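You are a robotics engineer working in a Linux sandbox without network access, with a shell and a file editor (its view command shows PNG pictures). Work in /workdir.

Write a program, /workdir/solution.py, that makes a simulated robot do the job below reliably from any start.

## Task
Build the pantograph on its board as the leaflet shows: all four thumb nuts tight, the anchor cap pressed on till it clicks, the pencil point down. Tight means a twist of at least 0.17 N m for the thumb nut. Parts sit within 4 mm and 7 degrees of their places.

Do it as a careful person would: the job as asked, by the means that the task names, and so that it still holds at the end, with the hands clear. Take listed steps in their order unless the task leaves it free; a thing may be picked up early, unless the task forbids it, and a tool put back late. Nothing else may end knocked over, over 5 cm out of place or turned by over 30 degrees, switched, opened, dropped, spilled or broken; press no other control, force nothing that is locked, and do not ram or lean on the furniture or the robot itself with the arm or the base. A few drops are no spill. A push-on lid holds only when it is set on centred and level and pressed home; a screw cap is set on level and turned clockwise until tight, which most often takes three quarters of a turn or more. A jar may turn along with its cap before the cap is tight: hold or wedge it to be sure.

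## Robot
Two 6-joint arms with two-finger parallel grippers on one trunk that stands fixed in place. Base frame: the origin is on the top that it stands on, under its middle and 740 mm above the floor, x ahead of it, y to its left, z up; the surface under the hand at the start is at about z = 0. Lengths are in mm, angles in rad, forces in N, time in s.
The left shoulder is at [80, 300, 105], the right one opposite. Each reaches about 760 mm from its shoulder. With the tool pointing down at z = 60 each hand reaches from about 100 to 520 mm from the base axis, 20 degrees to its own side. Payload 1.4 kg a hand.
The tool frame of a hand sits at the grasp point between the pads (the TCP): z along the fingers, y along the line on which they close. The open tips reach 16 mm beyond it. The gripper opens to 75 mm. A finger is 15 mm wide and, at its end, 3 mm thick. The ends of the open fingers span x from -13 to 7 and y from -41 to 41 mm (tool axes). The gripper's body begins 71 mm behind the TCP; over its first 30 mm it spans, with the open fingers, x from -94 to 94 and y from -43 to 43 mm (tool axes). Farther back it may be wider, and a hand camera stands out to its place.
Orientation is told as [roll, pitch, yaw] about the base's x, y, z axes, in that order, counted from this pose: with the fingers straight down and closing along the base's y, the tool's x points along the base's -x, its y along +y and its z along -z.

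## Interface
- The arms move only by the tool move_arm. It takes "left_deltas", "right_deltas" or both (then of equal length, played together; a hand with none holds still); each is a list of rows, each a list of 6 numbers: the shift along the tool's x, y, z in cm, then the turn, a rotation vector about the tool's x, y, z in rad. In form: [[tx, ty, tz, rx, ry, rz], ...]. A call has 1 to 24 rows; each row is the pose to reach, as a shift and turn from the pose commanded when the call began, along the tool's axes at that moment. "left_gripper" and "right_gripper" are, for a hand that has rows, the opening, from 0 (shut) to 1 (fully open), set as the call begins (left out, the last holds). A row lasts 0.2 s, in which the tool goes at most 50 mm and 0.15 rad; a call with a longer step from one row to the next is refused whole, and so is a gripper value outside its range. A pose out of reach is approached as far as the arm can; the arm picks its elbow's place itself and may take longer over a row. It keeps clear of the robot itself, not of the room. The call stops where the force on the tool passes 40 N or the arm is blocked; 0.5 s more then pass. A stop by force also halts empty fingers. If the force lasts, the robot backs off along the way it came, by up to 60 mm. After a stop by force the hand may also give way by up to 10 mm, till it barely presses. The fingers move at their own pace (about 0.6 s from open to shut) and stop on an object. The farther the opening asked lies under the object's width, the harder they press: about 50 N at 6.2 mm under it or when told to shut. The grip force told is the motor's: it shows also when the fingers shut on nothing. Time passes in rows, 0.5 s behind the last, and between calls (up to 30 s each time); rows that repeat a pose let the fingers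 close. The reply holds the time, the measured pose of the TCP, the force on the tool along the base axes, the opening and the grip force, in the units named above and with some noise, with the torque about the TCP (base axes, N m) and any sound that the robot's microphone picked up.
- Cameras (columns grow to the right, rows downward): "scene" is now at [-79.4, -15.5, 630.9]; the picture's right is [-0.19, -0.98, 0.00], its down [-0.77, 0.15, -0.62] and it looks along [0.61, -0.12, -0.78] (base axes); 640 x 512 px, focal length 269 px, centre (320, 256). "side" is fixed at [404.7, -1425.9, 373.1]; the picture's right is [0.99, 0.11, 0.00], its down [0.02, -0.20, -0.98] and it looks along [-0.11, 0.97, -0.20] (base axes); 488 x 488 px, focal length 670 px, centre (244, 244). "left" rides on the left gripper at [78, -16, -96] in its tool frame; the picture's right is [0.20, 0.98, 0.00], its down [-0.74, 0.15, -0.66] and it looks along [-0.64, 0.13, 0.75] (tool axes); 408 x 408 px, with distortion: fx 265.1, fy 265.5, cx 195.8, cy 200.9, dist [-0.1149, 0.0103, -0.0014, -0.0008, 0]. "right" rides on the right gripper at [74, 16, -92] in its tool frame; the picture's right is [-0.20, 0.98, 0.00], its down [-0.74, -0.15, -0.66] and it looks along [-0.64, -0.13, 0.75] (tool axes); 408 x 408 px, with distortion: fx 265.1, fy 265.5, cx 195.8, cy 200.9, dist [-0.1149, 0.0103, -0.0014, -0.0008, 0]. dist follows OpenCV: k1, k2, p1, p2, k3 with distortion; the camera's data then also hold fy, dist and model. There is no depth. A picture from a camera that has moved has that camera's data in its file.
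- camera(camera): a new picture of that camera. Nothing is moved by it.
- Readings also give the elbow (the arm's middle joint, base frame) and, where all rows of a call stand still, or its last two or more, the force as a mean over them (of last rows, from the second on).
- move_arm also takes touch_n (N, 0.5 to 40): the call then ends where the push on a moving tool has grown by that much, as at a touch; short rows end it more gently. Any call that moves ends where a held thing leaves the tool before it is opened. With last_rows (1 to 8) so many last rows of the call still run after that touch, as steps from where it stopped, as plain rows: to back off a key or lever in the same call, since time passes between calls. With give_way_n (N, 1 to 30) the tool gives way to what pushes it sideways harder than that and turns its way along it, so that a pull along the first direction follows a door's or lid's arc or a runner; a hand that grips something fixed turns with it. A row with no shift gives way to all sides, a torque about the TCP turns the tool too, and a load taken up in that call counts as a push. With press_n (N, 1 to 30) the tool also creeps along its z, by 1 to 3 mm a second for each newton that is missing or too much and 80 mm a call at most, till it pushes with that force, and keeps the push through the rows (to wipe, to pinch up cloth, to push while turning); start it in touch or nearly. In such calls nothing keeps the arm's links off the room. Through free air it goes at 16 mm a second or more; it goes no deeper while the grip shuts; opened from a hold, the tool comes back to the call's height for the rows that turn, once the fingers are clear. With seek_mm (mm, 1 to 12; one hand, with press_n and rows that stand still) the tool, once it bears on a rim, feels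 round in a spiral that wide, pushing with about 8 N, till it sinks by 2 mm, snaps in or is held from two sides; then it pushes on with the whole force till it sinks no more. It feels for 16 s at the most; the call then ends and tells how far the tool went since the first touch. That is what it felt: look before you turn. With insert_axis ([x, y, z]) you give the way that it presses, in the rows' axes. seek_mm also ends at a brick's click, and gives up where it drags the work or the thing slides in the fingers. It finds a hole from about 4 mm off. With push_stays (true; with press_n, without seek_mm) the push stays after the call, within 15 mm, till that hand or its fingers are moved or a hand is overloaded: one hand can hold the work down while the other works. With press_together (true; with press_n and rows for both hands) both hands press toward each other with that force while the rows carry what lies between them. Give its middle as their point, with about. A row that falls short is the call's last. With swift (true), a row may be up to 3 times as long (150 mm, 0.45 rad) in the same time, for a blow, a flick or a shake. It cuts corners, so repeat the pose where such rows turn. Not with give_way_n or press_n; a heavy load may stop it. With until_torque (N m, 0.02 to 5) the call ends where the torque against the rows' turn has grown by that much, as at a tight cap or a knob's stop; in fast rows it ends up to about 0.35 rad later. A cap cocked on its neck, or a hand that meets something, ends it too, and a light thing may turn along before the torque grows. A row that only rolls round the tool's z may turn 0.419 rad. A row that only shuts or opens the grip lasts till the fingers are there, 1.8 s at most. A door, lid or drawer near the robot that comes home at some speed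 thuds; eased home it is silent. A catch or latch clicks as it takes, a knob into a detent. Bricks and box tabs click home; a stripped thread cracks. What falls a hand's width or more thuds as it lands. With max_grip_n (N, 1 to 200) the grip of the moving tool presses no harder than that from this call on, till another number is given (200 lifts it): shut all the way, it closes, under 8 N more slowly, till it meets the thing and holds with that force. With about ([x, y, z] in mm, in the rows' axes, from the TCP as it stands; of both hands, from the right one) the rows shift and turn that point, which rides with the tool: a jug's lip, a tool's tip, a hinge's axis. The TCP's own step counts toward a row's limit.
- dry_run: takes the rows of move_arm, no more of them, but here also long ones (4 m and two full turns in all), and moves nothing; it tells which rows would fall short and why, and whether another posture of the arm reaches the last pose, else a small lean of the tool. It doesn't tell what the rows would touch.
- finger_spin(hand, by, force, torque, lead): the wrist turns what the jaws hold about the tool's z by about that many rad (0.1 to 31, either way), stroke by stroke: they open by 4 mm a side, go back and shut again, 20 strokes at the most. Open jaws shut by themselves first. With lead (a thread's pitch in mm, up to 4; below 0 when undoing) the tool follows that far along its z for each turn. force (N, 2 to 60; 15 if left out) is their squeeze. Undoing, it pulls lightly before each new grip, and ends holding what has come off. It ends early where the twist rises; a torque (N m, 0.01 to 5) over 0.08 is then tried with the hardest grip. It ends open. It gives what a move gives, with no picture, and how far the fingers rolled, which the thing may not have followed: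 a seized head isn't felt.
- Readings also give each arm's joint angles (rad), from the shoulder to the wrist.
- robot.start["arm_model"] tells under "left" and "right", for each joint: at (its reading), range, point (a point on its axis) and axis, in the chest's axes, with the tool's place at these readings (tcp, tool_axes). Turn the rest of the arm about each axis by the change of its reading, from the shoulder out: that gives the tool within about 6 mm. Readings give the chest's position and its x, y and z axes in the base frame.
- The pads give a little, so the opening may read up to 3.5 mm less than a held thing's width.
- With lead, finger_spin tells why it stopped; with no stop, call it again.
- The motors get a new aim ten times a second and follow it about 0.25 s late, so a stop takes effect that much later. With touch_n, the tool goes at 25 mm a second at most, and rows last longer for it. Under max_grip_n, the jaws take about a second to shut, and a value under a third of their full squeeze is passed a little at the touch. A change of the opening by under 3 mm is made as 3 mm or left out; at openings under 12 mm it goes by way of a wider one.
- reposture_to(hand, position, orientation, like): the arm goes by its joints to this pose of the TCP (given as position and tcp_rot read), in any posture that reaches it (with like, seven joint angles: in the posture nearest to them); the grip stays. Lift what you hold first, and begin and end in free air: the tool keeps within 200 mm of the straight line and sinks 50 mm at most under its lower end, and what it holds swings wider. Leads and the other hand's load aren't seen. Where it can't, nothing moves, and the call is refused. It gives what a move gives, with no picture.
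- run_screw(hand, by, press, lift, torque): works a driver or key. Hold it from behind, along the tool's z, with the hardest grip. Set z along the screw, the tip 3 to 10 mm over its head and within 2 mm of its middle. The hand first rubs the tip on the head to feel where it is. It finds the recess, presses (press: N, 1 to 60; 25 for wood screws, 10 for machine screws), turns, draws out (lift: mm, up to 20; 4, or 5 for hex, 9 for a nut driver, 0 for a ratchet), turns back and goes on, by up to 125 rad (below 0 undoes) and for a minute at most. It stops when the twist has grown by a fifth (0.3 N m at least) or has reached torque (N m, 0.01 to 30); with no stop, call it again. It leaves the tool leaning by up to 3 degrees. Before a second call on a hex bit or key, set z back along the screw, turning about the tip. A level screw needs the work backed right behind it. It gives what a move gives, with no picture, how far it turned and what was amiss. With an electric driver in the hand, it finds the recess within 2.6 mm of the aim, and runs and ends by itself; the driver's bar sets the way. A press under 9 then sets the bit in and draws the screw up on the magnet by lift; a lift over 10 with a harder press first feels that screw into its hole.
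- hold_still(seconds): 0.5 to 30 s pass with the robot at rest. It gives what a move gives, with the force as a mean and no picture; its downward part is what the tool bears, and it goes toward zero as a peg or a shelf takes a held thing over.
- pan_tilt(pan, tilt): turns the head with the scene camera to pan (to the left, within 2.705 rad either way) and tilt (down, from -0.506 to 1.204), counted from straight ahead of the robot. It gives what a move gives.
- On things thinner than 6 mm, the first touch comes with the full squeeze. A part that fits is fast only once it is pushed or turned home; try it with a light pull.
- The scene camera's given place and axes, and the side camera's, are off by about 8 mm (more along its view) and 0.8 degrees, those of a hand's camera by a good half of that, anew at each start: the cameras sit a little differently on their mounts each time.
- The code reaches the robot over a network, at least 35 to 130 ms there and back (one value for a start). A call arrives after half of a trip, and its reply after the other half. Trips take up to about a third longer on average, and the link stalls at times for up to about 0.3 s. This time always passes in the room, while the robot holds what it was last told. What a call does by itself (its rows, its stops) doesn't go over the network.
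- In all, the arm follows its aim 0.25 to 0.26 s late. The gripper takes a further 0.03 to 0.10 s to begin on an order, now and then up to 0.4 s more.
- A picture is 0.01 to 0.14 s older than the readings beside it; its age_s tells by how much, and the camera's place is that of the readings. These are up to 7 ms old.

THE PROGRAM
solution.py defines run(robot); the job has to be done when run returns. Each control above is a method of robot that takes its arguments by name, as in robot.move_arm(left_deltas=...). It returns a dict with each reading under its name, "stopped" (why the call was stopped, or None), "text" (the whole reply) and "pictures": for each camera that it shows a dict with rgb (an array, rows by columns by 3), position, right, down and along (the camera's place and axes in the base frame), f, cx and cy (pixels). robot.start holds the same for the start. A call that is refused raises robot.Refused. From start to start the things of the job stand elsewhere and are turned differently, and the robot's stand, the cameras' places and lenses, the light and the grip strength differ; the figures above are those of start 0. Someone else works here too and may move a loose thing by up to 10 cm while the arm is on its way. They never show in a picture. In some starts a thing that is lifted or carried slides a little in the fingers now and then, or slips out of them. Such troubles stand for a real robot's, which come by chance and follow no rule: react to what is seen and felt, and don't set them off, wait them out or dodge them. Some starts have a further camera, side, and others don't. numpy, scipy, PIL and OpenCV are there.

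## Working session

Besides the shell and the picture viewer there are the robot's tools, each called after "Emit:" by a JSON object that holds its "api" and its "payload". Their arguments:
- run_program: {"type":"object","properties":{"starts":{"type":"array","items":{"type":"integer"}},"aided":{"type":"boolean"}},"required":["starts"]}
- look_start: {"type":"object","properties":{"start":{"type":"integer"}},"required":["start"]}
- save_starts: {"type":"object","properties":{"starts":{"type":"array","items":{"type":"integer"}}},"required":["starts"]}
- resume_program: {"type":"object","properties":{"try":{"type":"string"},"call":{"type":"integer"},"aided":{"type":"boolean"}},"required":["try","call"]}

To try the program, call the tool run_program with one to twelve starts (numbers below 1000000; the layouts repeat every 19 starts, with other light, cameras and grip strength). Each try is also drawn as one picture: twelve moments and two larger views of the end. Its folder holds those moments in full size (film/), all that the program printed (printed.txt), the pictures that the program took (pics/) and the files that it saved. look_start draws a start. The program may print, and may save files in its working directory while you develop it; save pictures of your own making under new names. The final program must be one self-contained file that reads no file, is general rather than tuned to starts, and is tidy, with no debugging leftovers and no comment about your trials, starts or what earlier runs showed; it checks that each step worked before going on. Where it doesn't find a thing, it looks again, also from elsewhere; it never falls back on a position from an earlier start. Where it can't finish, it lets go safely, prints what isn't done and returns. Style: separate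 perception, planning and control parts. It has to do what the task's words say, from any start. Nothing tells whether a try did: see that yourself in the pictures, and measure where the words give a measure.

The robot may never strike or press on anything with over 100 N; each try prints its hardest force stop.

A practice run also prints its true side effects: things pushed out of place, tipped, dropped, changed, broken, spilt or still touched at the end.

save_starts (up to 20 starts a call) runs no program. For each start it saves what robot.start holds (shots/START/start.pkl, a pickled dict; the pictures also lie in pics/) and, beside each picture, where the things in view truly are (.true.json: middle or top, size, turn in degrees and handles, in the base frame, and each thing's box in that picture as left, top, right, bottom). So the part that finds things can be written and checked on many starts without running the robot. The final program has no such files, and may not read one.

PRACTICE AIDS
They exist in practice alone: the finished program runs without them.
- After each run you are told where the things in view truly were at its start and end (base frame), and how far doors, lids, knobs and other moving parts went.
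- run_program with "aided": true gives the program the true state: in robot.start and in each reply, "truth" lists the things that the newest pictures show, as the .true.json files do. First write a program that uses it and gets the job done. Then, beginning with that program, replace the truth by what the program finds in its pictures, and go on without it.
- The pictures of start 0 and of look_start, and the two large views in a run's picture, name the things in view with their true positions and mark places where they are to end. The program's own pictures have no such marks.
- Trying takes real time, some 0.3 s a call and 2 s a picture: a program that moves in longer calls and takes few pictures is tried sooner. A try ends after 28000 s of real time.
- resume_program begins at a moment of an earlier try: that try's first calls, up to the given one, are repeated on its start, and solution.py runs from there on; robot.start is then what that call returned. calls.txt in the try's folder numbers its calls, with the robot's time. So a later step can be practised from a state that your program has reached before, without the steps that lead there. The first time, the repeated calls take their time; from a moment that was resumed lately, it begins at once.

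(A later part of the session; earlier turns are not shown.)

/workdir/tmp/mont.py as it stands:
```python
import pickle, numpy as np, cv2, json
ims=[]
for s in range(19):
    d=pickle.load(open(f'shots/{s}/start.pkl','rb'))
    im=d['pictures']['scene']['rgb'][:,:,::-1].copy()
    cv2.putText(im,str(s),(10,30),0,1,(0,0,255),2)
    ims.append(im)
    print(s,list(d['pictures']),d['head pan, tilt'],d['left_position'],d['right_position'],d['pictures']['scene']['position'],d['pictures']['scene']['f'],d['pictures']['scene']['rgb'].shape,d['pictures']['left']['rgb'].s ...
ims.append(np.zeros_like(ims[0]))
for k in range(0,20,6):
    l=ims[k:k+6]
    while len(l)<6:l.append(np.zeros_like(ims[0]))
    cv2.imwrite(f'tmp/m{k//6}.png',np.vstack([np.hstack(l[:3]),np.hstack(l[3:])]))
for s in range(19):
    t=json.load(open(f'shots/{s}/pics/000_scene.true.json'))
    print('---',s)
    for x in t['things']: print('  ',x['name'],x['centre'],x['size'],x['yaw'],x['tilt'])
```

```bash
cd /workdir && python3 tmp/mont.py | sed -n '121,400p'
```

```text
   bar board [336.0, 478.0, 13.0] [240.0, 220.0, 26.0] -92.0 0
--- 6
   pantograph board [351.0, -64.0, 23.0] [330.0, 210.0, 46.0] -95.0 0
   pivot [388.0, -316.0, 34.0] [16.0, 18.0, 42.0] -92.0 0
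   pivot [386.0, -372.0, 34.0] [16.0, 18.0, 42.0] -92.0 0
   pivot [384.0, -428.0, 34.0] [16.0, 18.0, 42.0] -92.0 0
   tracer pivot [382.0, -484.0, 34.0] [16.0, 18.0, 42.0] -92.0 0
   plain long bar [465.0, 284.0, 30.0] [212.0, 22.0, 8.0] -91.0 0
   socket bar [409.0, 285.0, 37.0] [212.0, 22.0, 22.0] -91.0 0
   short bar [353.0, 286.0, 30.0] [117.0, 22.0, 8.0] -91.0 0
   short bar [297.0, 287.0, 30.0] [117.0, 22.0, 8.0] -91.0 0
   thick pencil [455.0, -431.0, 44.0] [11.0, 11.0, 80.0] -92.0 1
   thumb nut [254.0, -323.0, 7.0] [25.0, 25.0, 14.0] -159.0 0
   thumb nut [268.0, -511.0, 25.0] [25.0, 25.0, 14.0] 125.0 0
   thumb nut [507.0, -379.0, 7.0] [25.0, 25.0, 14.0] 77.0 0
   thumb nut [383.0, -550.0, 7.0] [25.0, 25.0, 14.0] 132.0 180
   anchor cap [352.0, -428.0, 27.0] [18.0, 18.0, 18.0] 96.0 0
   bar board [381.0, 285.0, 13.0] [240.0, 220.0, 26.0] -91.0 0
--- 7
   pantograph board [312.0, -22.0, 23.0] [330.0, 210.0, 46.0] -93.0 0
   pivot [330.0, -251.0, 34.0] [16.0, 18.0, 42.0] -90.0 0
   pivot [450.0, -433.0, 21.0] [16.0, 18.0, 42.0] 37.0 0
   pivot [330.0, -363.0, 34.0] [16.0, 18.0, 42.0] -90.0 0
   tracer pivot [323.0, -465.0, 21.0] [16.0, 18.0, 42.0] -166.0 0
   plain long bar [381.0, 326.0, 30.0] [212.0, 22.0, 8.0] -86.0 0
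   socket bar [325.0, 322.0, 37.0] [212.0, 22.0, 22.0] -86.0 0
   short bar [269.0, 319.0, 30.0] [117.0, 22.0, 8.0] -86.0 0
   short bar [213.0, 315.0, 30.0] [117.0, 22.0, 8.0] -86.0 0
   thick pencil [401.0, -364.0, 44.0] [11.0, 11.0, 80.0] -90.0 1
   thumb nut [289.0, -263.0, 25.0] [25.0, 25.0, 14.0] 20.0 0
   thumb nut [228.0, -324.0, 25.0] [25.0, 25.0, 14.0] -88.0 0
   thumb nut [351.0, -310.0, 25.0] [25.0, 25.0, 14.0] -148.0 0
   thumb nut [387.0, -452.0, 25.0] [25.0, 25.0, 14.0] 59.0 0
   anchor cap [403.0, -399.0, 27.0] [18.0, 18.0, 18.0] 140.0 0
   pivot board [325.0, -335.0, 20.0] [240.0, 220.0, 40.0] -90.0 0
--- 8
   pantograph board [356.0, 82.0, 23.0] [330.0, 210.0, 46.0] -87.0 0
   pivot [380.0, -151.0, 34.0] [16.0, 18.0, 42.0] -90.0 0
   pivot [380.0, -207.0, 34.0] [16.0, 18.0, 42.0] -90.0 0
   pivot [500.0, -271.0, 21.0] [16.0, 18.0, 42.0] 109.0 0
   tracer pivot [426.0, -366.0, 21.0] [16.0, 18.0, 42.0] 155.0 0
   plain long bar [448.0, 427.0, 30.0] [212.0, 22.0, 8.0] -86.0 0
   socket bar [392.0, 423.0, 37.0] [212.0, 22.0, 22.0] -86.0 0
   short bar [337.0, 419.0, 30.0] [117.0, 22.0, 8.0] -86.0 0
   short bar [281.0, 416.0, 30.0] [117.0, 22.0, 8.0] -86.0 0
   thick pencil [451.0, -264.0, 44.0] [11.0, 11.0, 80.0] -90.0 1
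   thumb nut [228.0, -132.0, 7.0] [25.0, 25.0, 14.0] 119.0 180
   thumb nut [283.0, -344.0, 25.0] [25.0, 25.0, 14.0] 172.0 0
   thumb nut [304.0, -207.0, 25.0] [25.0, 25.0, 14.0] -172.0 0
   thumb nut [497.0, -350.0, 10.0] [25.0, 25.0, 14.0] 171.0 38
   anchor cap [478.0, -204.0, 27.0] [18.0, 18.0, 18.0] -176.0 0
   pivot board [375.0, -235.0, 20.0] [240.0, 220.0, 40.0] -90.0 0
--- 9
   pantograph board [329.0, 131.0, 23.0] [330.0, 210.0, 46.0] -89.0 0
   pivot [385.0, -93.0, 34.0] [16.0, 18.0, 42.0] -91.0 0
   pivot [384.0, -149.0, 34.0] [16.0, 18.0, 42.0] -91.0 0
   pivot [435.0, -312.0, 21.0] [16.0, 18.0, 42.0] -115.0 0
   tracer pivot [480.0, -319.0, 21.0] [16.0, 18.0, 42.0] 111.0 0
   plain long bar [427.0, 490.0, 30.0] [212.0, 22.0, 8.0] -81.0 0
   socket bar [372.0, 481.0, 37.0] [212.0, 22.0, 22.0] -81.0 0
   short bar [317.0, 472.0, 30.0] [117.0, 22.0, 8.0] -81.0 0
   short bar [262.0, 463.0, 30.0] [117.0, 22.0, 8.0] -81.0 0
   thick pencil [453.0, -207.0, 44.0] [11.0, 11.0, 80.0] -91.0 1
   thumb nut [426.0, -109.0, 25.0] [25.0, 25.0, 14.0] 55.0 0
   thumb nut [256.0, -287.0, 11.0] [25.0, 25.0, 14.0] -119.0 53
   thumb nut [377.0, -308.0, 11.0] [25.0, 25.0, 14.0] 87.0 52
   thumb nut [477.0, -269.0, 25.0] [25.0, 25.0, 14.0] -110.0 0
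   anchor cap [302.0, -214.0, 27.0] [18.0, 18.0, 18.0] -160.0 0
   bar board [345.0, 476.0, 13.0] [240.0, 220.0, 26.0] -81.0 0
--- 10
   pantograph board [301.0, 87.0, 23.0] [330.0, 210.0, 46.0] -94.0 0
   pivot [185.0, -158.0, 21.0] [16.0, 18.0, 42.0] -46.0 0
   pivot [367.0, -364.0, 21.0] [16.0, 18.0, 42.0] -138.0 0
   pivot [330.0, -263.0, 34.0] [16.0, 18.0, 42.0] -90.0 0
   tracer pivot [303.0, -365.0, 21.0] [16.0, 18.0, 42.0] 57.0 0
   plain long bar [389.0, 418.0, 30.0] [212.0, 22.0, 8.0] -92.0 0
   socket bar [333.0, 420.0, 37.0] [212.0, 22.0, 22.0] -92.0 0
   short bar [277.0, 422.0, 30.0] [117.0, 22.0, 8.0] -92.0 0
   short bar [221.0, 424.0, 30.0] [117.0, 22.0, 8.0] -92.0 0
   thick pencil [401.0, -264.0, 44.0] [11.0, 11.0, 80.0] -90.0 1
   thumb nut [356.0, -162.0, 25.0] [25.0, 25.0, 14.0] -4.0 0
   thumb nut [322.0, -324.0, 25.0] [25.0, 25.0, 14.0] 0.0 0
   thumb nut [257.0, -389.0, 7.0] [25.0, 25.0, 14.0] 165.0 180
   thumb nut [413.0, -194.0, 25.0] [25.0, 25.0, 14.0] -98.0 0
   anchor cap [267.0, -187.0, 27.0] [18.0, 18.0, 18.0] 65.0 0
   pivot board [325.0, -235.0, 20.0] [240.0, 220.0, 40.0] -90.0 0
--- 11
   pantograph board [334.0, 39.0, 23.0] [330.0, 210.0, 46.0] -87.0 0
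   pivot [332.0, -193.0, 34.0] [16.0, 18.0, 42.0] -91.0 0
   pivot [332.0, -249.0, 34.0] [16.0, 18.0, 42.0] -91.0 0
   pivot [331.0, -305.0, 34.0] [16.0, 18.0, 42.0] -91.0 0
   tracer pivot [330.0, -361.0, 34.0] [16.0, 18.0, 42.0] -91.0 0
   plain long bar [408.0, 386.0, 30.0] [212.0, 22.0, 8.0] -90.0 0
   socket bar [352.0, 386.0, 37.0] [212.0, 22.0, 22.0] -90.0 0
   short bar [296.0, 386.0, 30.0] [117.0, 22.0, 8.0] -90.0 0
   short bar [240.0, 386.0, 30.0] [117.0, 22.0, 8.0] -90.0 0
   thick pencil [402.0, -306.0, 44.0] [11.0, 11.0, 80.0] -91.0 1
   thumb nut [190.0, -199.0, 7.0] [25.0, 25.0, 14.0] -164.0 0
   thumb nut [420.0, -173.0, 25.0] [25.0, 25.0, 14.0] 50.0 0
   thumb nut [275.0, -409.0, 7.0] [25.0, 25.0, 14.0] 159.0 0
   thumb nut [420.0, -361.0, 25.0] [25.0, 25.0, 14.0] -164.0 0
   anchor cap [417.0, -267.0, 27.0] [18.0, 18.0, 18.0] 76.0 0
   pivot board [326.0, -277.0, 20.0] [240.0, 220.0, 40.0] -91.0 0
--- 12
   pantograph board [346.0, -67.0, 23.0] [330.0, 210.0, 46.0] -90.0 0
   pivot [356.0, -306.0, 34.0] [16.0, 18.0, 42.0] -94.0 0
   pivot [280.0, -520.0, 21.0] [16.0, 18.0, 42.0] -69.0 0
   pivot [348.0, -418.0, 34.0] [16.0, 18.0, 42.0] -94.0 0
   tracer pivot [345.0, -474.0, 34.0] [16.0, 18.0, 42.0] -94.0 0
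   plain long bar [427.0, 270.0, 30.0] [212.0, 22.0, 8.0] -80.0 0
   socket bar [372.0, 261.0, 37.0] [212.0, 22.0, 22.0] -80.0 0
   short bar [317.0, 251.0, 30.0] [117.0, 22.0, 8.0] -80.0 0
   short bar [262.0, 242.0, 30.0] [117.0, 22.0, 8.0] -80.0 0
   thick pencil [419.0, -423.0, 44.0] [11.0, 11.0, 80.0] -94.0 1
   thumb nut [233.0, -303.0, 12.0] [25.0, 25.0, 14.0] -92.0 90
   thumb nut [457.0, -513.0, 11.0] [25.0, 25.0, 14.0] -68.0 54
   thumb nut [250.0, -414.0, 25.0] [25.0, 25.0, 14.0] 46.0 0
   thumb nut [296.0, -475.0, 25.0] [25.0, 25.0, 14.0] -70.0 0
   anchor cap [394.0, -347.0, 27.0] [18.0, 18.0, 18.0] 99.0 0
   bar board [344.0, 256.0, 13.0] [240.0, 220.0, 26.0] -80.0 0
--- 13
   pantograph board [337.0, 83.0, 23.0] [330.0, 210.0, 46.0] -92.0 0
   pivot [380.0, -151.0, 34.0] [16.0, 18.0, 42.0] -90.0 0
   pivot [380.0, -207.0, 34.0] [16.0, 18.0, 42.0] -90.0 0
   pivot [380.0, -263.0, 34.0] [16.0, 18.0, 42.0] -90.0 0
   tracer pivot [323.0, -369.0, 21.0] [16.0, 18.0, 42.0] 94.0 0
   plain long bar [417.0, 436.0, 30.0] [212.0, 22.0, 8.0] -86.0 0
   socket bar [361.0, 432.0, 37.0] [212.0, 22.0, 22.0] -86.0 0
   short bar [305.0, 428.0, 30.0] [117.0, 22.0, 8.0] -86.0 0
   short bar [250.0, 423.0, 30.0] [117.0, 22.0, 8.0] -86.0 0
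   thick pencil [451.0, -264.0, 44.0] [11.0, 11.0, 80.0] -90.0 1
   thumb nut [305.0, -151.0, 25.0] [25.0, 25.0, 14.0] -90.0 0
   thumb nut [421.0, -366.0, 9.0] [25.0, 25.0, 14.0] -160.0 34
   thumb nut [478.0, -343.0, 25.0] [25.0, 25.0, 14.0] 122.0 0
   thumb nut [473.0, -214.0, 25.0] [25.0, 25.0, 14.0] 133.0 0
   anchor cap [460.0, -134.0, 27.0] [18.0, 18.0, 18.0] -48.0 0
   pivot board [375.0, -235.0, 20.0] [240.0, 220.0, 40.0] -90.0 0
--- 14
   pantograph board [301.0, 25.0, 23.0] [330.0, 210.0, 46.0] -93.0 0
   pivot [316.0, -200.0, 34.0] [16.0, 18.0, 42.0] -87.0 0
   pivot [450.0, -350.0, 21.0] [16.0, 18.0, 42.0] -38.0 0
   pivot [267.0, -420.0, 21.0] [16.0, 18.0, 42.0] -161.0 0
   tracer pivot [387.0, -414.0, 21.0] [16.0, 18.0, 42.0] 17.0 0
   plain long bar [378.0, 371.0, 30.0] [212.0, 22.0, 8.0] -87.0 0
   socket bar [322.0, 369.0, 37.0] [212.0, 22.0, 22.0] -87.0 0
   short bar [266.0, 366.0, 30.0] [117.0, 22.0, 8.0] -87.0 0
   short bar [210.0, 364.0, 30.0] [117.0, 22.0, 8.0] -87.0 0
   thick pencil [391.0, -309.0, 44.0] [11.0, 11.0, 80.0] -87.0 1
   thumb nut [194.0, -201.0, 12.0] [25.0, 25.0, 14.0] -87.0 90
   thumb nut [201.0, -397.0, 11.0] [25.0, 25.0, 14.0] -45.0 53
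   thumb nut [256.0, -277.0, 25.0] [25.0, 25.0, 14.0] 25.0 0
   thumb nut [382.0, -266.0, 25.0] [25.0, 25.0, 14.0] -88.0 0
   anchor cap [345.0, -365.0, 27.0] [18.0, 18.0, 18.0] 112.0 0
   pivot board [315.0, -284.0, 20.0] [240.0, 220.0, 40.0] -87.0 0
--- 15
   pantograph board [349.0, 130.0, 23.0] [330.0, 210.0, 46.0] -84.0 0
   pivot [373.0, -116.0, 34.0] [16.0, 18.0, 42.0] -95.0 0
   pivot [480.0, -240.0, 21.0] [16.0, 18.0, 42.0] -56.0 0
   pivot [363.0, -227.0, 34.0] [16.0, 18.0, 42.0] -95.0 0
   tracer pivot [358.0, -283.0, 34.0] [16.0, 18.0, 42.0] -95.0 0
   plain long bar [437.0, 482.0, 30.0] [212.0, 22.0, 8.0] -82.0 0
   socket bar [382.0, 474.0, 37.0] [212.0, 22.0, 22.0] -82.0 0
   short bar [326.0, 466.0, 30.0] [117.0, 22.0, 8.0] -82.0 0
   short bar [271.0, 458.0, 30.0] [117.0, 22.0, 8.0] -82.0 0
   thick pencil [433.0, -234.0, 44.0] [11.0, 11.0, 80.0] -95.0 1
   thumb nut [316.0, -88.0, 25.0] [25.0, 25.0, 14.0] -144.0 0
   thumb nut [438.0, -147.0, 25.0] [25.0, 25.0, 14.0] 53.0 0
   thumb nut [263.0, -227.0, 25.0] [25.0, 25.0, 14.0] 149.0 0
   thumb nut [483.0, -195.0, 7.0] [25.0, 25.0, 14.0] -114.0 0
   anchor cap [239.0, -320.0, 9.0] [18.0, 18.0, 18.0] 167.0 88
   bar board [354.0, 470.0, 13.0] [240.0, 220.0, 26.0] -82.0 0
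--- 16
   pantograph board [286.0, -16.0, 23.0] [330.0, 210.0, 46.0] -88.0 0
   pivot [259.0, -265.0, 34.0] [16.0, 18.0, 42.0] -90.0 0
   pivot [376.0, -320.0, 21.0] [16.0, 18.0, 42.0] -43.0 0
   pivot [259.0, -377.0, 34.0] [16.0, 18.0, 42.0] -90.0 0
   tracer pivot [260.0, -433.0, 34.0] [16.0, 18.0, 42.0] -90.0 0
   plain long bar [340.0, 298.0, 30.0] [212.0, 22.0, 8.0] -94.0 0
   socket bar [284.0, 302.0, 37.0] [212.0, 22.0, 22.0] -94.0 0
   short bar [228.0, 307.0, 30.0] [117.0, 22.0, 8.0] -94.0 0
   short bar [172.0, 311.0, 30.0] [117.0, 22.0, 8.0] -94.0 0
   thick pencil [330.0, -377.0, 44.0] [11.0, 11.0, 80.0] -90.0 1
   thumb nut [302.0, -238.0, 25.0] [25.0, 25.0, 14.0] 140.0 0
   thumb nut [223.0, -349.0, 25.0] [25.0, 25.0, 14.0] 91.0 0
   thumb nut [376.0, -365.0, 9.0] [25.0, 25.0, 14.0] -82.0 36
   thumb nut [222.0, -484.0, 7.0] [25.0, 25.0, 14.0] -166.0 0
   anchor cap [316.0, -538.0, 9.0] [18.0, 18.0, 18.0] -119.0 0
   bar board [256.0, 305.0, 13.0] [240.0, 220.0, 26.0] -94.0 0
--- 17
   pantograph board [384.0, -16.0, 23.0] [330.0, 210.0, 46.0] -90.0 0
   pivot [241.0, -250.0, 21.0] [16.0, 18.0, 42.0] 88.0 0
   pivot [492.0, -278.0, 21.0] [16.0, 18.0, 42.0] -157.0 0
   pivot [366.0, -349.0, 34.0] [16.0, 18.0, 42.0] -90.0 0
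   tracer pivot [366.0, -405.0, 34.0] [16.0, 18.0, 42.0] -90.0 0
   plain long bar [431.0, 339.0, 30.0] [212.0, 22.0, 8.0] -73.0 0
   socket bar [377.0, 322.0, 37.0] [212.0, 22.0, 22.0] -73.0 0
   short bar [324.0, 306.0, 30.0] [117.0, 22.0, 8.0] -73.0 0
   short bar [270.0, 290.0, 30.0] [117.0, 22.0, 8.0] -73.0 0
   thick pencil [437.0, -349.0, 44.0] [11.0, 11.0, 80.0] -90.0 1
   thumb nut [382.0, -231.0, 25.0] [25.0, 25.0, 14.0] 75.0 0
   thumb nut [280.0, -465.0, 7.0] [25.0, 25.0, 14.0] -43.0 0
   thumb nut [492.0, -393.0, 7.0] [25.0, 25.0, 14.0] 83.0 0
   thumb nut [376.0, -290.0, 25.0] [25.0, 25.0, 14.0] -55.0 0
   anchor cap [486.0, -244.0, 9.0] [18.0, 18.0, 18.0] 96.0 0
   bar board [350.0, 314.0, 13.0] [240.0, 220.0, 26.0] -73.0 0
--- 18
   pantograph board [327.0, 18.0, 23.0] [330.0, 210.0, 46.0] -90.0 0
   pivot [380.0, -201.0, 34.0] [16.0, 18.0, 42.0] -90.0 0
   pivot [253.0, -396.0, 21.0] [16.0, 18.0, 42.0] -158.0 0
   pivot [499.0, -237.0, 21.0] [16.0, 18.0, 42.0] 162.0 0
   tracer pivot [380.0, -369.0, 34.0] [16.0, 18.0, 42.0] -90.0 0
   plain long bar [431.0, 362.0, 30.0] [212.0, 22.0, 8.0] -78.0 0
   socket bar [376.0, 350.0, 37.0] [212.0, 22.0, 22.0] -78.0 0
   short bar [321.0, 338.0, 30.0] [117.0, 22.0, 8.0] -78.0 0
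   short bar [266.0, 326.0, 30.0] [117.0, 22.0, 8.0] -78.0 0
   thick pencil [451.0, -314.0, 44.0] [11.0, 11.0, 80.0] -90.0 1
   thumb nut [297.0, -226.0, 25.0] [25.0, 25.0, 14.0] 15.0 0
   thumb nut [425.0, -400.0, 25.0] [25.0, 25.0, 14.0] 26.0 0
   thumb nut [292.0, -312.0, 26.0] [25.0, 25.0, 14.0] -172.0 7
   thumb nut [483.0, -381.0, 25.0] [25.0, 25.0, 14.0] -113.0 0
   anchor cap [376.0, -323.0, 27.0] [18.0, 18.0, 18.0] 141.0 0
   pivot board [375.0, -285.0, 20.0] [240.0, 220.0, 40.0] -90.0 0
```

View /workdir/tmp/m0.png

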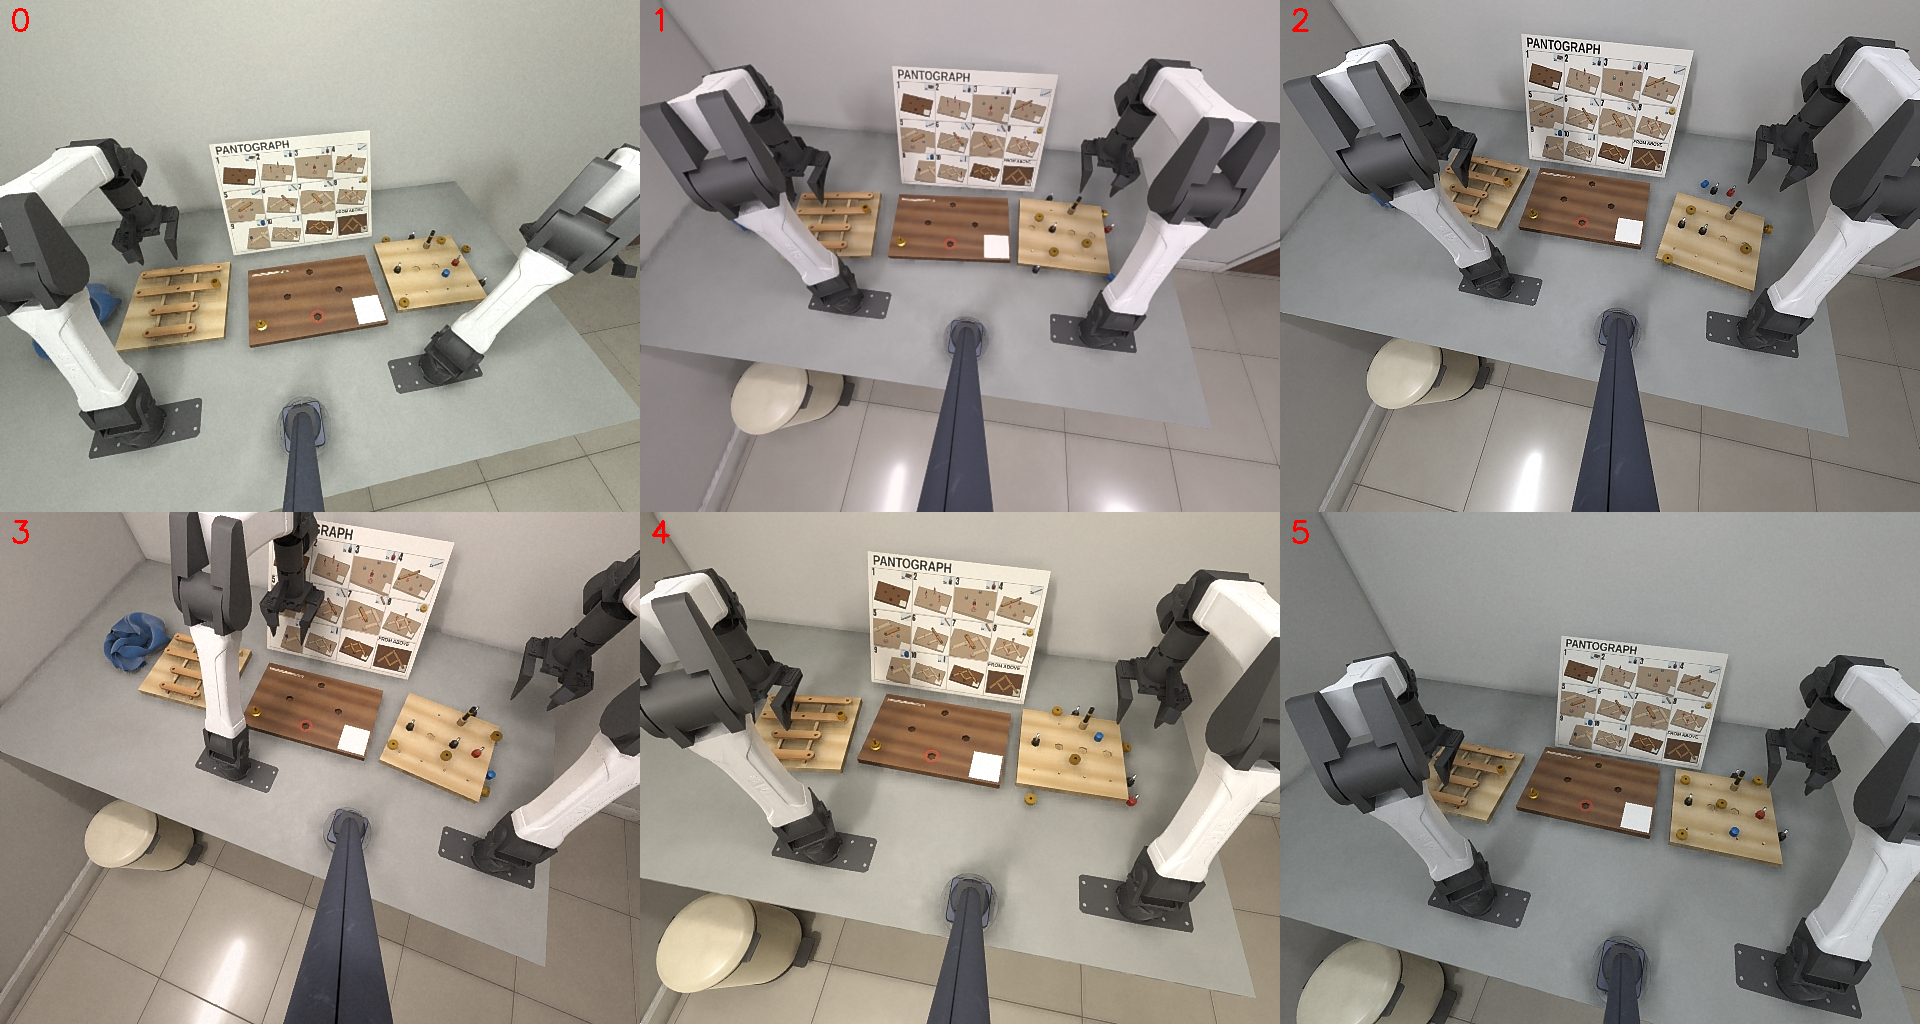

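View /workdir/tmp/m1.png

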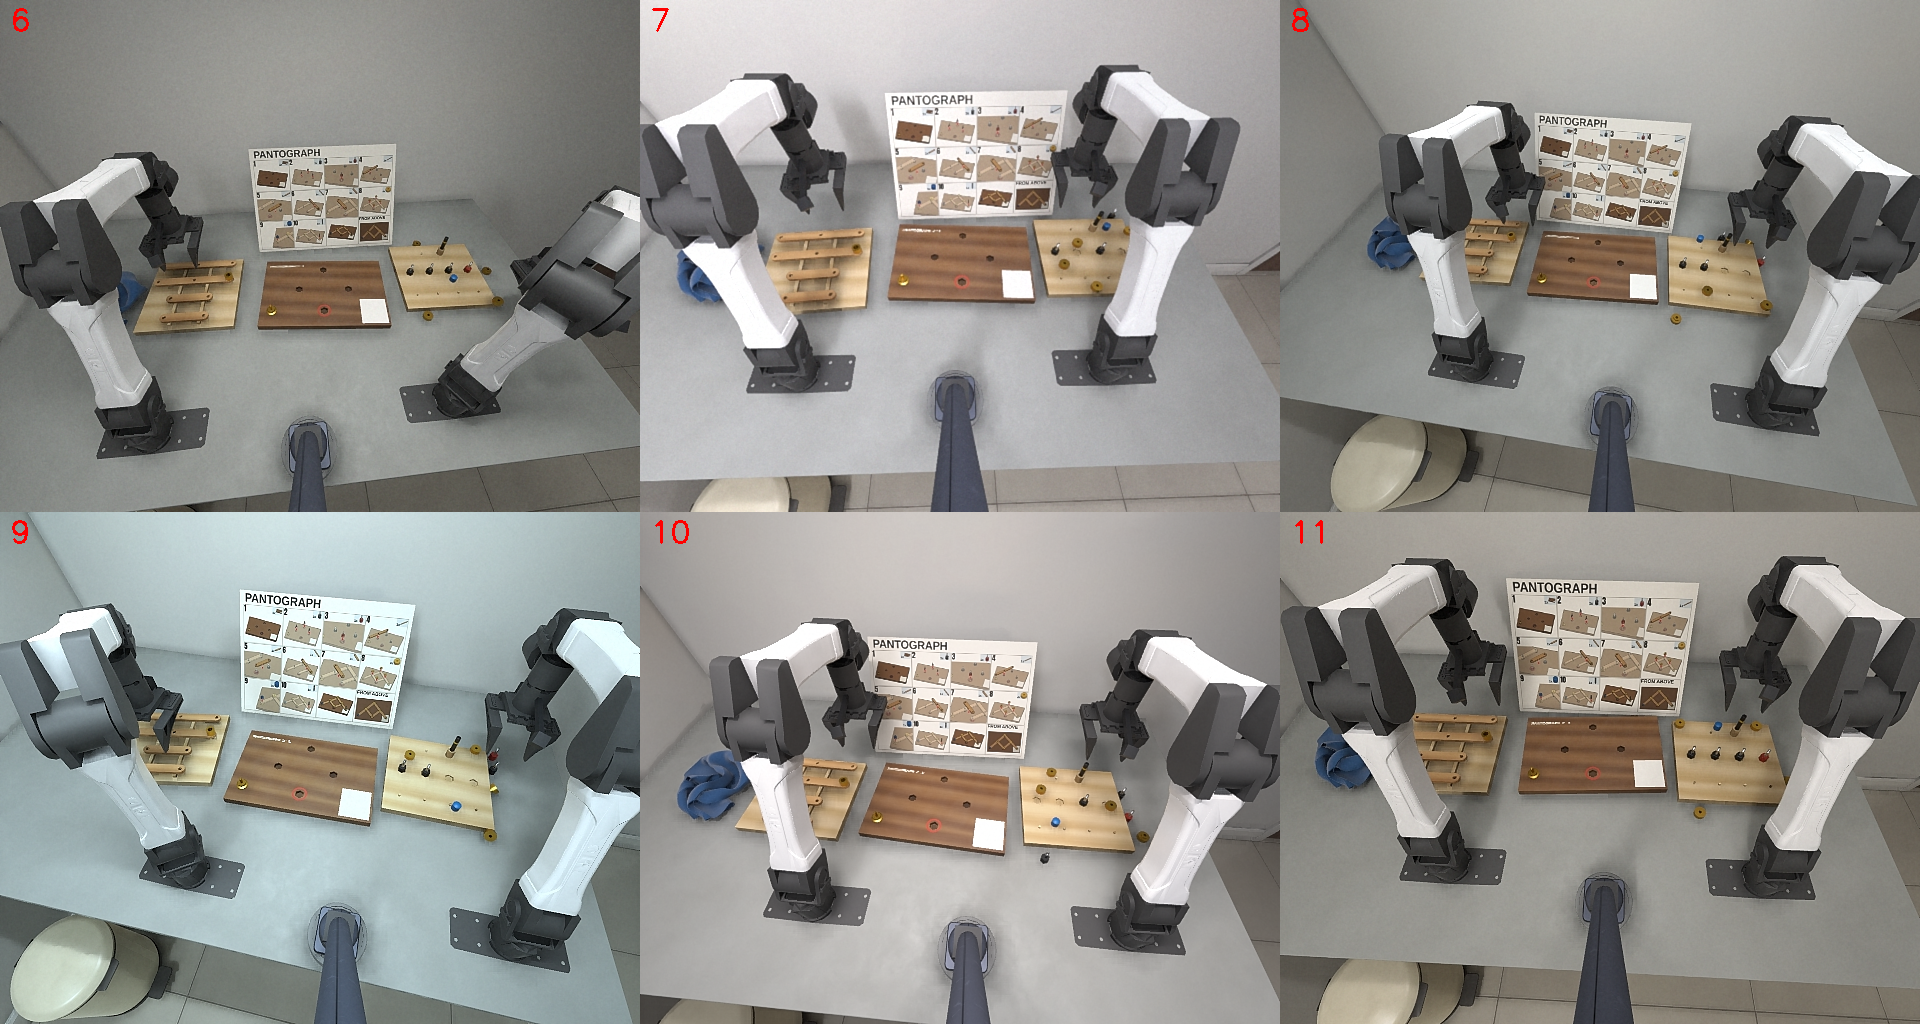

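View /workdir/tmp/m2.png

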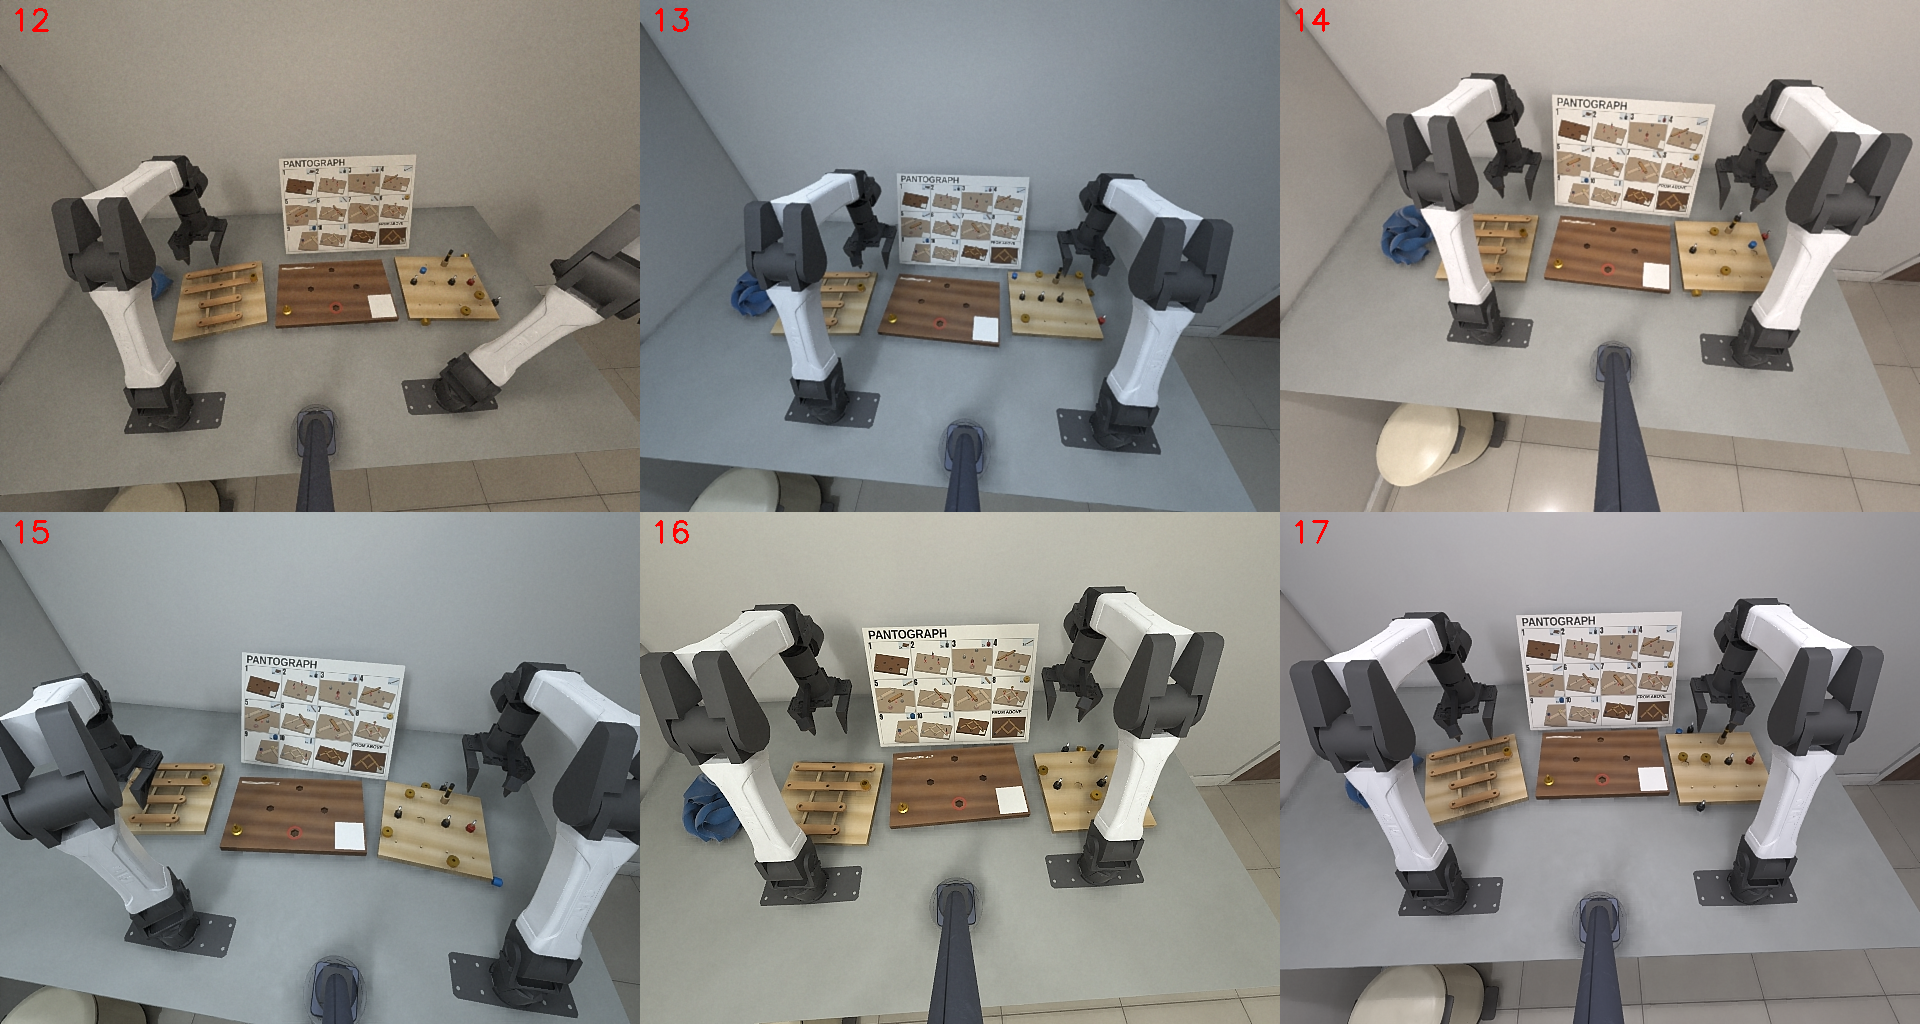

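```bash
cd /workdir && cat > solution.py <<'E'
import numpy as np, pickle, time
from scipy.spatial.transform import Rotation as Rot
R0=np.diag([-1.,1,-1])
def rpy(r): return Rot.from_euler('xyz',r).as_matrix()@R0
class Arm:
    def __init__(s,robot,h):
        s.r=robot;s.h=h;s.last=robot.start
        s.p=np.array(robot.start[h+'_position'],float);s.R=rpy(robot.start[h+'_tcp_rot'])
    def go(s,p,R,grip=None,**kw):
        p=np.array(p,float)
        d=s.R.T@(p-s.p); w=Rot.from_matrix(s.R.T@R).as_rotvec()
        n=int(max(np.linalg.norm(d)/40,np.linalg.norm(w)/0.13))+1
        rows=[list(np.r_[d/10*k/n,w*k/n]) for k in range(1,n+1)]
        a={s.h+'_deltas':rows}
        if grip is not None:a[s.h+'_gripper']=grip
        t=time.time()
        o=s.r.move_arm(**a,**kw)
        s.p=p;s.R=R;s.last=o
        print('cmd',p,'got',o[s.h+'_position'],o[s.h+'_tcp_rot'],o['stopped'],o['t'],'real',time.time()-t)
        return o
def run(robot):
    print([a for a in dir(robot) if not a.startswith('_')])
    print(robot.start.keys())
    L=Arm(robot,'left');R=Arm(robot,'right')
    o=L.go([398,293,200],rpy([0,0,0]))
    print(o['text']); print(o.keys(), o['pictures'].keys() if 'pictures' in o else None)
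    print(o.get('truth'))
    for y,x,z in [(290,440,250),(190,440,250),(90,440,250),(90,410,170),(190,410,170),(290,410,170),(290,390,110),(190,390,110),(90,390,110)]:
        L.go([x,y,z],rpy([0,-0.25,-0.2]))
        t=time.time()
        o=robot.camera(camera='left')
        print(o.keys(),time.time()-t)
    print(o['text'])
E
```

```text
(no output)
```

Emit:
{"api": "run_program", "payload": {"starts": [3], "aided": true}}

```text
start 3: the program ran to its end; ended at 12 s after 19 calls; force stops 0; side effects: none; picture: runs/002_start3/film.png
truly, at the start (base frame, mm): pantograph board middle [280.0, 183.0, 23.0], turned -87.0 degrees; pivot middle [304.0, -69.0, 34.0], turned -96.0 degrees; pivot middle [409.0, -215.0, 21.0], turned 145.0 degrees; pivot middle [293.0, -180.0, 34.0], turned -96.0 degrees; tracer pivot middle [287.0, -236.0, 34.0], turned -96.0 degrees; plain long bar middle [369.0, 540.0, 30.0], turned -87.0 degrees; socket bar middle [313.0, 537.0, 37.0], turned -87.0 degrees; short bar middle [257.0, 533.0, 30.0], turned -87.0 degrees; short bar middle [202.0, 530.0, 30.0], turned -87.0 degrees; thick pencil middle [363.0, -188.0, 44.0], turned -96.0 degrees; thumb nut middle [238.0, -41.0, 25.0], turned 129.0 degrees; thumb nut middle [253.0, -167.0, 25.0], turned -90.0 degrees; thumb nut middle [349.0, -274.0, 25.0], turned -152.0 degrees; thumb nut middle [202.0, -273.0, 11.0], turned 179.0 degrees; anchor cap middle [250.0, -281.0, 9.0], turned 56.0 degrees; leaflet middle [546.0, 186.0, 133.0], turned -86.0 degrees
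truly, at the end (base frame, mm): pantograph board middle [280.0, 183.0, 23.0], turned -87.0 degrees; pivot middle [304.0, -69.0, 34.0], turned -96.0 degrees; pivot middle [409.0, -215.0, 21.0], turned 145.0 degrees; pivot middle [293.0, -180.0, 34.0], turned -96.0 degrees; tracer pivot middle [287.0, -236.0, 34.0], turned -96.0 degrees; plain long bar middle [369.0, 540.0, 30.0], turned -87.0 degrees; socket bar middle [313.0, 537.0, 37.0], turned -87.0 degrees; short bar middle [257.0, 533.0, 30.0], turned -87.0 degrees; short bar middle [202.0, 530.0, 30.0], turned -87.0 degrees; thick pencil middle [363.0, -188.0, 44.0], turned -96.0 degrees; thumb nut middle [238.0, -41.0, 25.0], turned 129.0 degrees; thumb nut middle [253.0, -167.0, 25.0], turned -90.0 degrees; thumb nut middle [349.0, -274.0, 25.0], turned -152.0 degrees; thumb nut middle [202.0, -273.0, 11.0], turned 179.0 degrees; anchor cap middle [250.0, -281.0, 9.0], turned 56.0 degrees; leaflet middle [546.0, 186.0, 133.0], turned -86.0 degrees
 84.0]}, {'name': 'thumb nut', 'centre': [238.0, -41.0, 25.0], 'size': [25.0, 25.0, 14.0], 'yaw': 129.0, 'tilt': 0, 'foot_top_z': [18.0, 32.0]}, {'name': 'thumb nut', 'centre': [253.0, -167.0, 25.0], 'size': [25.0, 25.0, 14.0], 'yaw': -90.0, 'tilt': 0, 'foot_top_z': [18.0, 32.0]}, {'name': 'thumb nut', 'centre': [349.0, -274.0, 25.0], 'size': [25.0, 25.0, 14.0], 'yaw': -152.0, 'tilt': 0, 'foot_top_z': [18.0, 32.0]}, {'name': 'thumb nut', 'centre': [202.0, -273.0, 11.0], 'size': [25.0, 25.0, 14.0], 'yaw': 179.0, 'tilt': 52, 'foot_top_z': [-6.0, 28.0]}, {'name': 'anchor cap', 'centre': [250.0, -281.0, 9.0], 'size': [18.0, 18.0, 18.0], 'yaw': 56.0, 'tilt': 0, 'foot_top_z': [0.0, 18.0]}, {'name': 'leaflet', 'centre': [546.0, 186.0, 133.0], 'size': [420.0, 193.0, 265.0],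 'yaw': -86.0, 'tilt': 0, 'foot_top_z': [0.0, 265.0]}]
cmd [440. 290. 250.] got [434.6, 294.9, 198.5] [-0.003, -0.221, -0.158] None 2.2 real 0.6704277992248535
dict_keys(['stopped', 'text', 'taken', 'truth', 'pictures']) 2.0591976642608643
cmd [440. 190. 250.] got [439.2, 188.4, 203.3] [-0.017, -0.264, -0.215] None 3.6 real 0.7615888118743896
dict_keys(['stopped', 'text', 'taken', 'truth', 'pictures']) 0.35161328315734863
cmd [440.  90. 250.] got [439.3, 188.5, 203.4] [-0.018, -0.264, -0.208] None 4.4 real 0.4694972038269043
dict_keys(['stopped', 'text', 'taken', 'truth', 'pictures']) 0.34491896629333496
cmd [410.  90. 170.] got [403.1, 191.4, 112.8] [-0.011, -0.189, -0.202] None 5.6 real 0.8321995735168457
dict_keys(['stopped', 'text', 'taken', 'truth', 'pictures']) 0.4781351089477539
cmd [410. 190. 170.] got [409.3, 289.0, 114.8] [0.0, -0.225, -0.159] None 6.8 real 0.7125465869903564
dict_keys(['stopped', 'text', 'taken', 'truth', 'pictures']) 0.34989500045776367
cmd [410. 290. 170.] got [406.0, 389.9, 118.9] [0.008, -0.257, -0.161] None 8.0 real 0.7692141532897949
dict_keys(['stopped', 'text', 'taken', 'truth', 'pictures']) 0.3686978816986084
cmd [390. 290. 110.] got [380.2, 386.1, 52.6] [-0.026, -0.193, -0.178] None 9.1 real 0.6263070106506348
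dict_keys(['stopped', 'text', 'taken', 'truth', 'pictures']) 0.3796567916870117
cmd [390. 190. 110.] got [388.8, 287.5, 54.0] [-0.024, -0.232, -0.227] None 10.3 real 0.7522158622741699
dict_keys(['stopped', 'text', 'taken', 'truth', 'pictures']) 0.3444528579711914
cmd [390.  90. 110.] got [385.6, 186.7, 62.1] [-0.021, -0.258, -0.225] None 11.5 real 0.8335647583007812
dict_keys(['stopped', 'text', 'taken', 'truth', 'pictures']) 0.4369852542877197
taken
```

```bash
cd /workdir && ls -R runs/002_start3 | head -60; cut -c1-700 runs/002_start3/printed.txt | head -40; cat runs/002_start3/calls.txt | cut -c1-300
```

```text
runs/002_start3:
calls.txt
film
film.png
pics
printed.txt
solution.py

runs/002_start3/film:
00_0s.png
01_0s.png
02_6s.png
03_6s.png
04_6s.png
05_6s.png
06_12s.png
07_12s.png
08_12s.png
09_12s.png
10_12s.png
11_12s.png

runs/002_start3/pics:
000_left.json
000_left.png
000_right.json
000_right.png
000_scene.json
000_scene.png
000_side.json
000_side.png
003_left.json
003_left.png
005_left.json
005_left.png
007_left.json
007_left.png
010_left.json
010_left.png
012_left.json
012_left.png
014_left.json
014_left.png
016_left.json
016_left.png
018_left.json
018_left.png
021_left.json
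021_left.png
['Refused', 'start']
dict_keys(['stopped', 'text', 't', 'left_position', 'left_tcp_rot', 'left_contact_force', 'left_torque', 'left_gripper_width', 'left_grasp_force', 'left_joint angles', 'left_elbow', 'right_position', 'right_tcp_rot', 'right_contact_force', 'right_torque', 'right_gripper_width', 'right_grasp_force', 'right_joint angles', 'right_elbow', 'chest position', 'chest axes', 'head pan, tilt', 'truth', 'pictures', 'arm_model'])
cmd [398. 293. 200.] got [399.5, 293.4, 150.6] [-0.012, -0.014, 0.007] None 1.0 real 0.6054997444152832
t: 1.0
left_position: [399.5, 293.4, 150.6]
left_tcp_rot: [-0.012, -0.014, 0.007]
left_contact_force: [-4.0, 0.6, -2.7]
left_torque: [0.0, -0.06, 0.03]
left_gripper_width: 75.0
left_grasp_force: 0.0
left_joint angles: [0.01, 0.44, 0.0, 1.183, 1.506, 1.559, 0.017]
left_elbow: [191.9, 297.9, 344.0]
left hand out of reach, approached as far as the arm can: row 2 (row 2: joint 4 at its end (1 is at the shoulder); short by 19.0 mm and 0.0 rad)
right_position: [397.7, -294.4, 121.8]
right_tcp_rot: [0.012, 0.021, 0.0]
right_contact_force: [-0.3, 0.5, -0.1]
right_torque: [0.02, -0.03, 0.01]
right_gripper_width: 75.0
right_grasp_force: 0.1
right_joint angles: [0.009, 0.45, 0.0, 1.286, 1.424, 1.559, 0.009]
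right_elbow: [194.8, -299.1, 343.0]
left joints allow a turn about the tool's z of: [2.094, -2.094]
chest position: [-0.1, -0.1, 105.0]
chest axes: [[1.0, 0.0, 0.0], [0.0, 1.0, 0.0], [0.0, 0.0, 1.0]]
head pan, tilt: [0.346, 1.18]
dict_keys(['stopped', 'text', 't', 'left_position', 'left_tcp_rot', 'left_contact_force', 'left_torque', 'left_gripper_width', 'left_grasp_force', 'left_joint angles', 'left_elbow', 'left hand out of reach, approached as far as the arm can', 'right_position', 'right_tcp_rot', 'right_contact_force', 'right_torque', 'right_gripper_width', 'right_grasp_force', 'right_joint angles', 'right_elbow', "left joints allow a turn about the tool's z of", 'chest position', 'chest axes', 'head pan, tilt', 'truth', 'pictures']) dict_keys([])
[{'name': 'pantograph board', 'centre': [280.0, 183.0, 23.0], 'size': [330.0, 210.0, 46.0], 'yaw': -87.0, 'tilt': 0, 'foot_top_z': [0.0, 46.0]}, {'name': 'pivot', 'centre': [304.0, -69.0, 34.0], 'size': [16.0, 18.0, 42.0], 'yaw': -96.0, 'tilt': 0, 'foot_top_z': [13.0, 55.0]}, {'name': 'pivot', 'centre': [409.0, -215.0, 21.0], 'size': [16.0, 18.0, 42.0], 'yaw': 145.0, 'tilt': 0, 'foot_top_z': [0.0, 42.0]}, {'name': 'pivot', 'centre': [293.0, -180.0, 34.0], 'size': [16.0, 18.0, 42.0], 'yaw': -96.0, 'tilt': 0, 'foot_top_z': [13.0, 55.0]}, {'name': 'tracer pivot', 'centre': [287.0, -236.0, 34.0], 'size': [16.0, 18.0, 42.0], 'yaw': -96.0, 'tilt': 0, 'foot_top_z': [13.0, 55.0]}, {'name': 'plain lo
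cmd [440. 290. 250.] got [434.6, 294.9, 198.5] [-0.003, -0.221, -0.158] None 2.2 real 0.6704277992248535
dict_keys(['stopped', 'text', 'taken', 'truth', 'pictures']) 2.0591976642608643
cmd [440. 190. 250.] got [439.2, 188.4, 203.3] [-0.017, -0.264, -0.215] None 3.6 real 0.7615888118743896
dict_keys(['stopped', 'text', 'taken', 'truth', 'pictures']) 0.35161328315734863
cmd [440.  90. 250.] got [439.3, 188.5, 203.4] [-0.018, -0.264, -0.208] None 4.4 real 0.4694972038269043
dict_keys(['stopped', 'text', 'taken', 'truth', 'pictures']) 0.34491896629333496
cmd [410.  90. 170.] got [403.1, 191.4, 112.8] [-0.011, -0.189, -0.202] None 5.6 real 0.8321995735168457
dict_keys(['stopped', 'text', 'taken', 'truth', 'pictures']) 0.4781351089477539
cmd [410. 190. 170.] got [409.3, 289.0, 114.8] [0.0, -0.225, -0.159] None 6.8 real 0.7125465869903564
dict_keys(['stopped', 'text', 'taken', 'truth', 'pictures']) 0.34989500045776367
cmd [410. 290. 170.] got [406.0, 389.9, 118.9] [0.008, -0.257, -0.161] None 8.0 real 0.7692141532897949
dict_keys(['stopped', 'text', 'taken', 'truth', 'pictures']) 0.3686978816986084
cmd [390. 290. 110.] got [380.2, 386.1, 52.6] [-0.026, -0.193, -0.178] None 9.1 real 0.6263070106506348
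1 1.0 s move_arm
2 2.2 s move_arm
3 2.2 s camera
4 3.6 s move_arm
5 3.6 s camera
6 4.4 s move_arm
7 4.4 s camera
8 5.6 s move_arm
9 5.7 s camera
10 6.8 s move_arm
11 6.9 s camera
12 8.0 s move_arm
13 8.1 s camera
14 9.1 s move_arm
15 9.1 s camera
16 10.3 s move_arm
17 10.3 s camera
18 11.5 s move_arm
19 11.6 s camera
```

```bash
cd /workdir && cat > tmp/sheet.py <<'E'
import sys, cv2, numpy as np, os
# usage: sheet.py out cols scale rot files...
out,cols,scale,rot=sys.argv[1],int(sys.argv[2]),float(sys.argv[3]),int(sys.argv[4])
ims=[]
for f in sys.argv[5:]:
    im=cv2.imread(f)
    if rot and im.shape[0]==408: im=im[::-1,::-1].copy()
    im=cv2.resize(im,None,fx=scale,fy=scale,interpolation=cv2.INTER_CUBIC if scale>1 else cv2.INTER_AREA)
    cv2.putText(im,os.path.basename(f)[:-4],(4,14),0,0.45,(0,0,255),1)
    ims.append(im)
H=max(i.shape[0] for i in ims);W=max(i.shape[1] for i in ims)
rows=(len(ims)+cols-1)//cols
S=np.zeros((rows*H,cols*W,3),np.uint8)
for k,i in enumerate(ims): S[k//cols*H:k//cols*H+i.shape[0],k%cols*W:k%cols*W+i.shape[1]]=i
cv2.imwrite(out,S)
E
python3 tmp/sheet.py tmp/s.png 3 1.2 1 runs/002_start3/pics/0{03,05,10,12,16,21}_left.png; grep -n "cmd" runs/002_start3/printed.txt | head -3; cat runs/002_start3/pics/003_left.json
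```

```text
3:cmd [398. 293. 200.] got [399.5, 293.4, 150.6] [-0.012, -0.014, 0.007] None 1.0 real 0.6054997444152832
28:cmd [440. 290. 250.] got [434.6, 294.9, 198.5] [-0.003, -0.221, -0.158] None 2.2 real 0.6704277992248535
30:cmd [440. 190. 250.] got [439.2, 188.4, 203.3] [-0.017, -0.264, -0.215] None 3.6 real 0.7615888118743896
{"position": [336.6, 294.6, 275.5], "right": [-0.0342, 0.9982, -0.0478], "down": [0.5928, 0.0588, 0.8033], "along": [0.8047, -0.0008, -0.5937], "f": 265.1, "cx": 195.8, "cy": 200.9, "fy": 265.5, "dist": [-0.1149, 0.0103, -0.0014, -0.0008, 0], "model": "radial", "age_s": 0.026}
```

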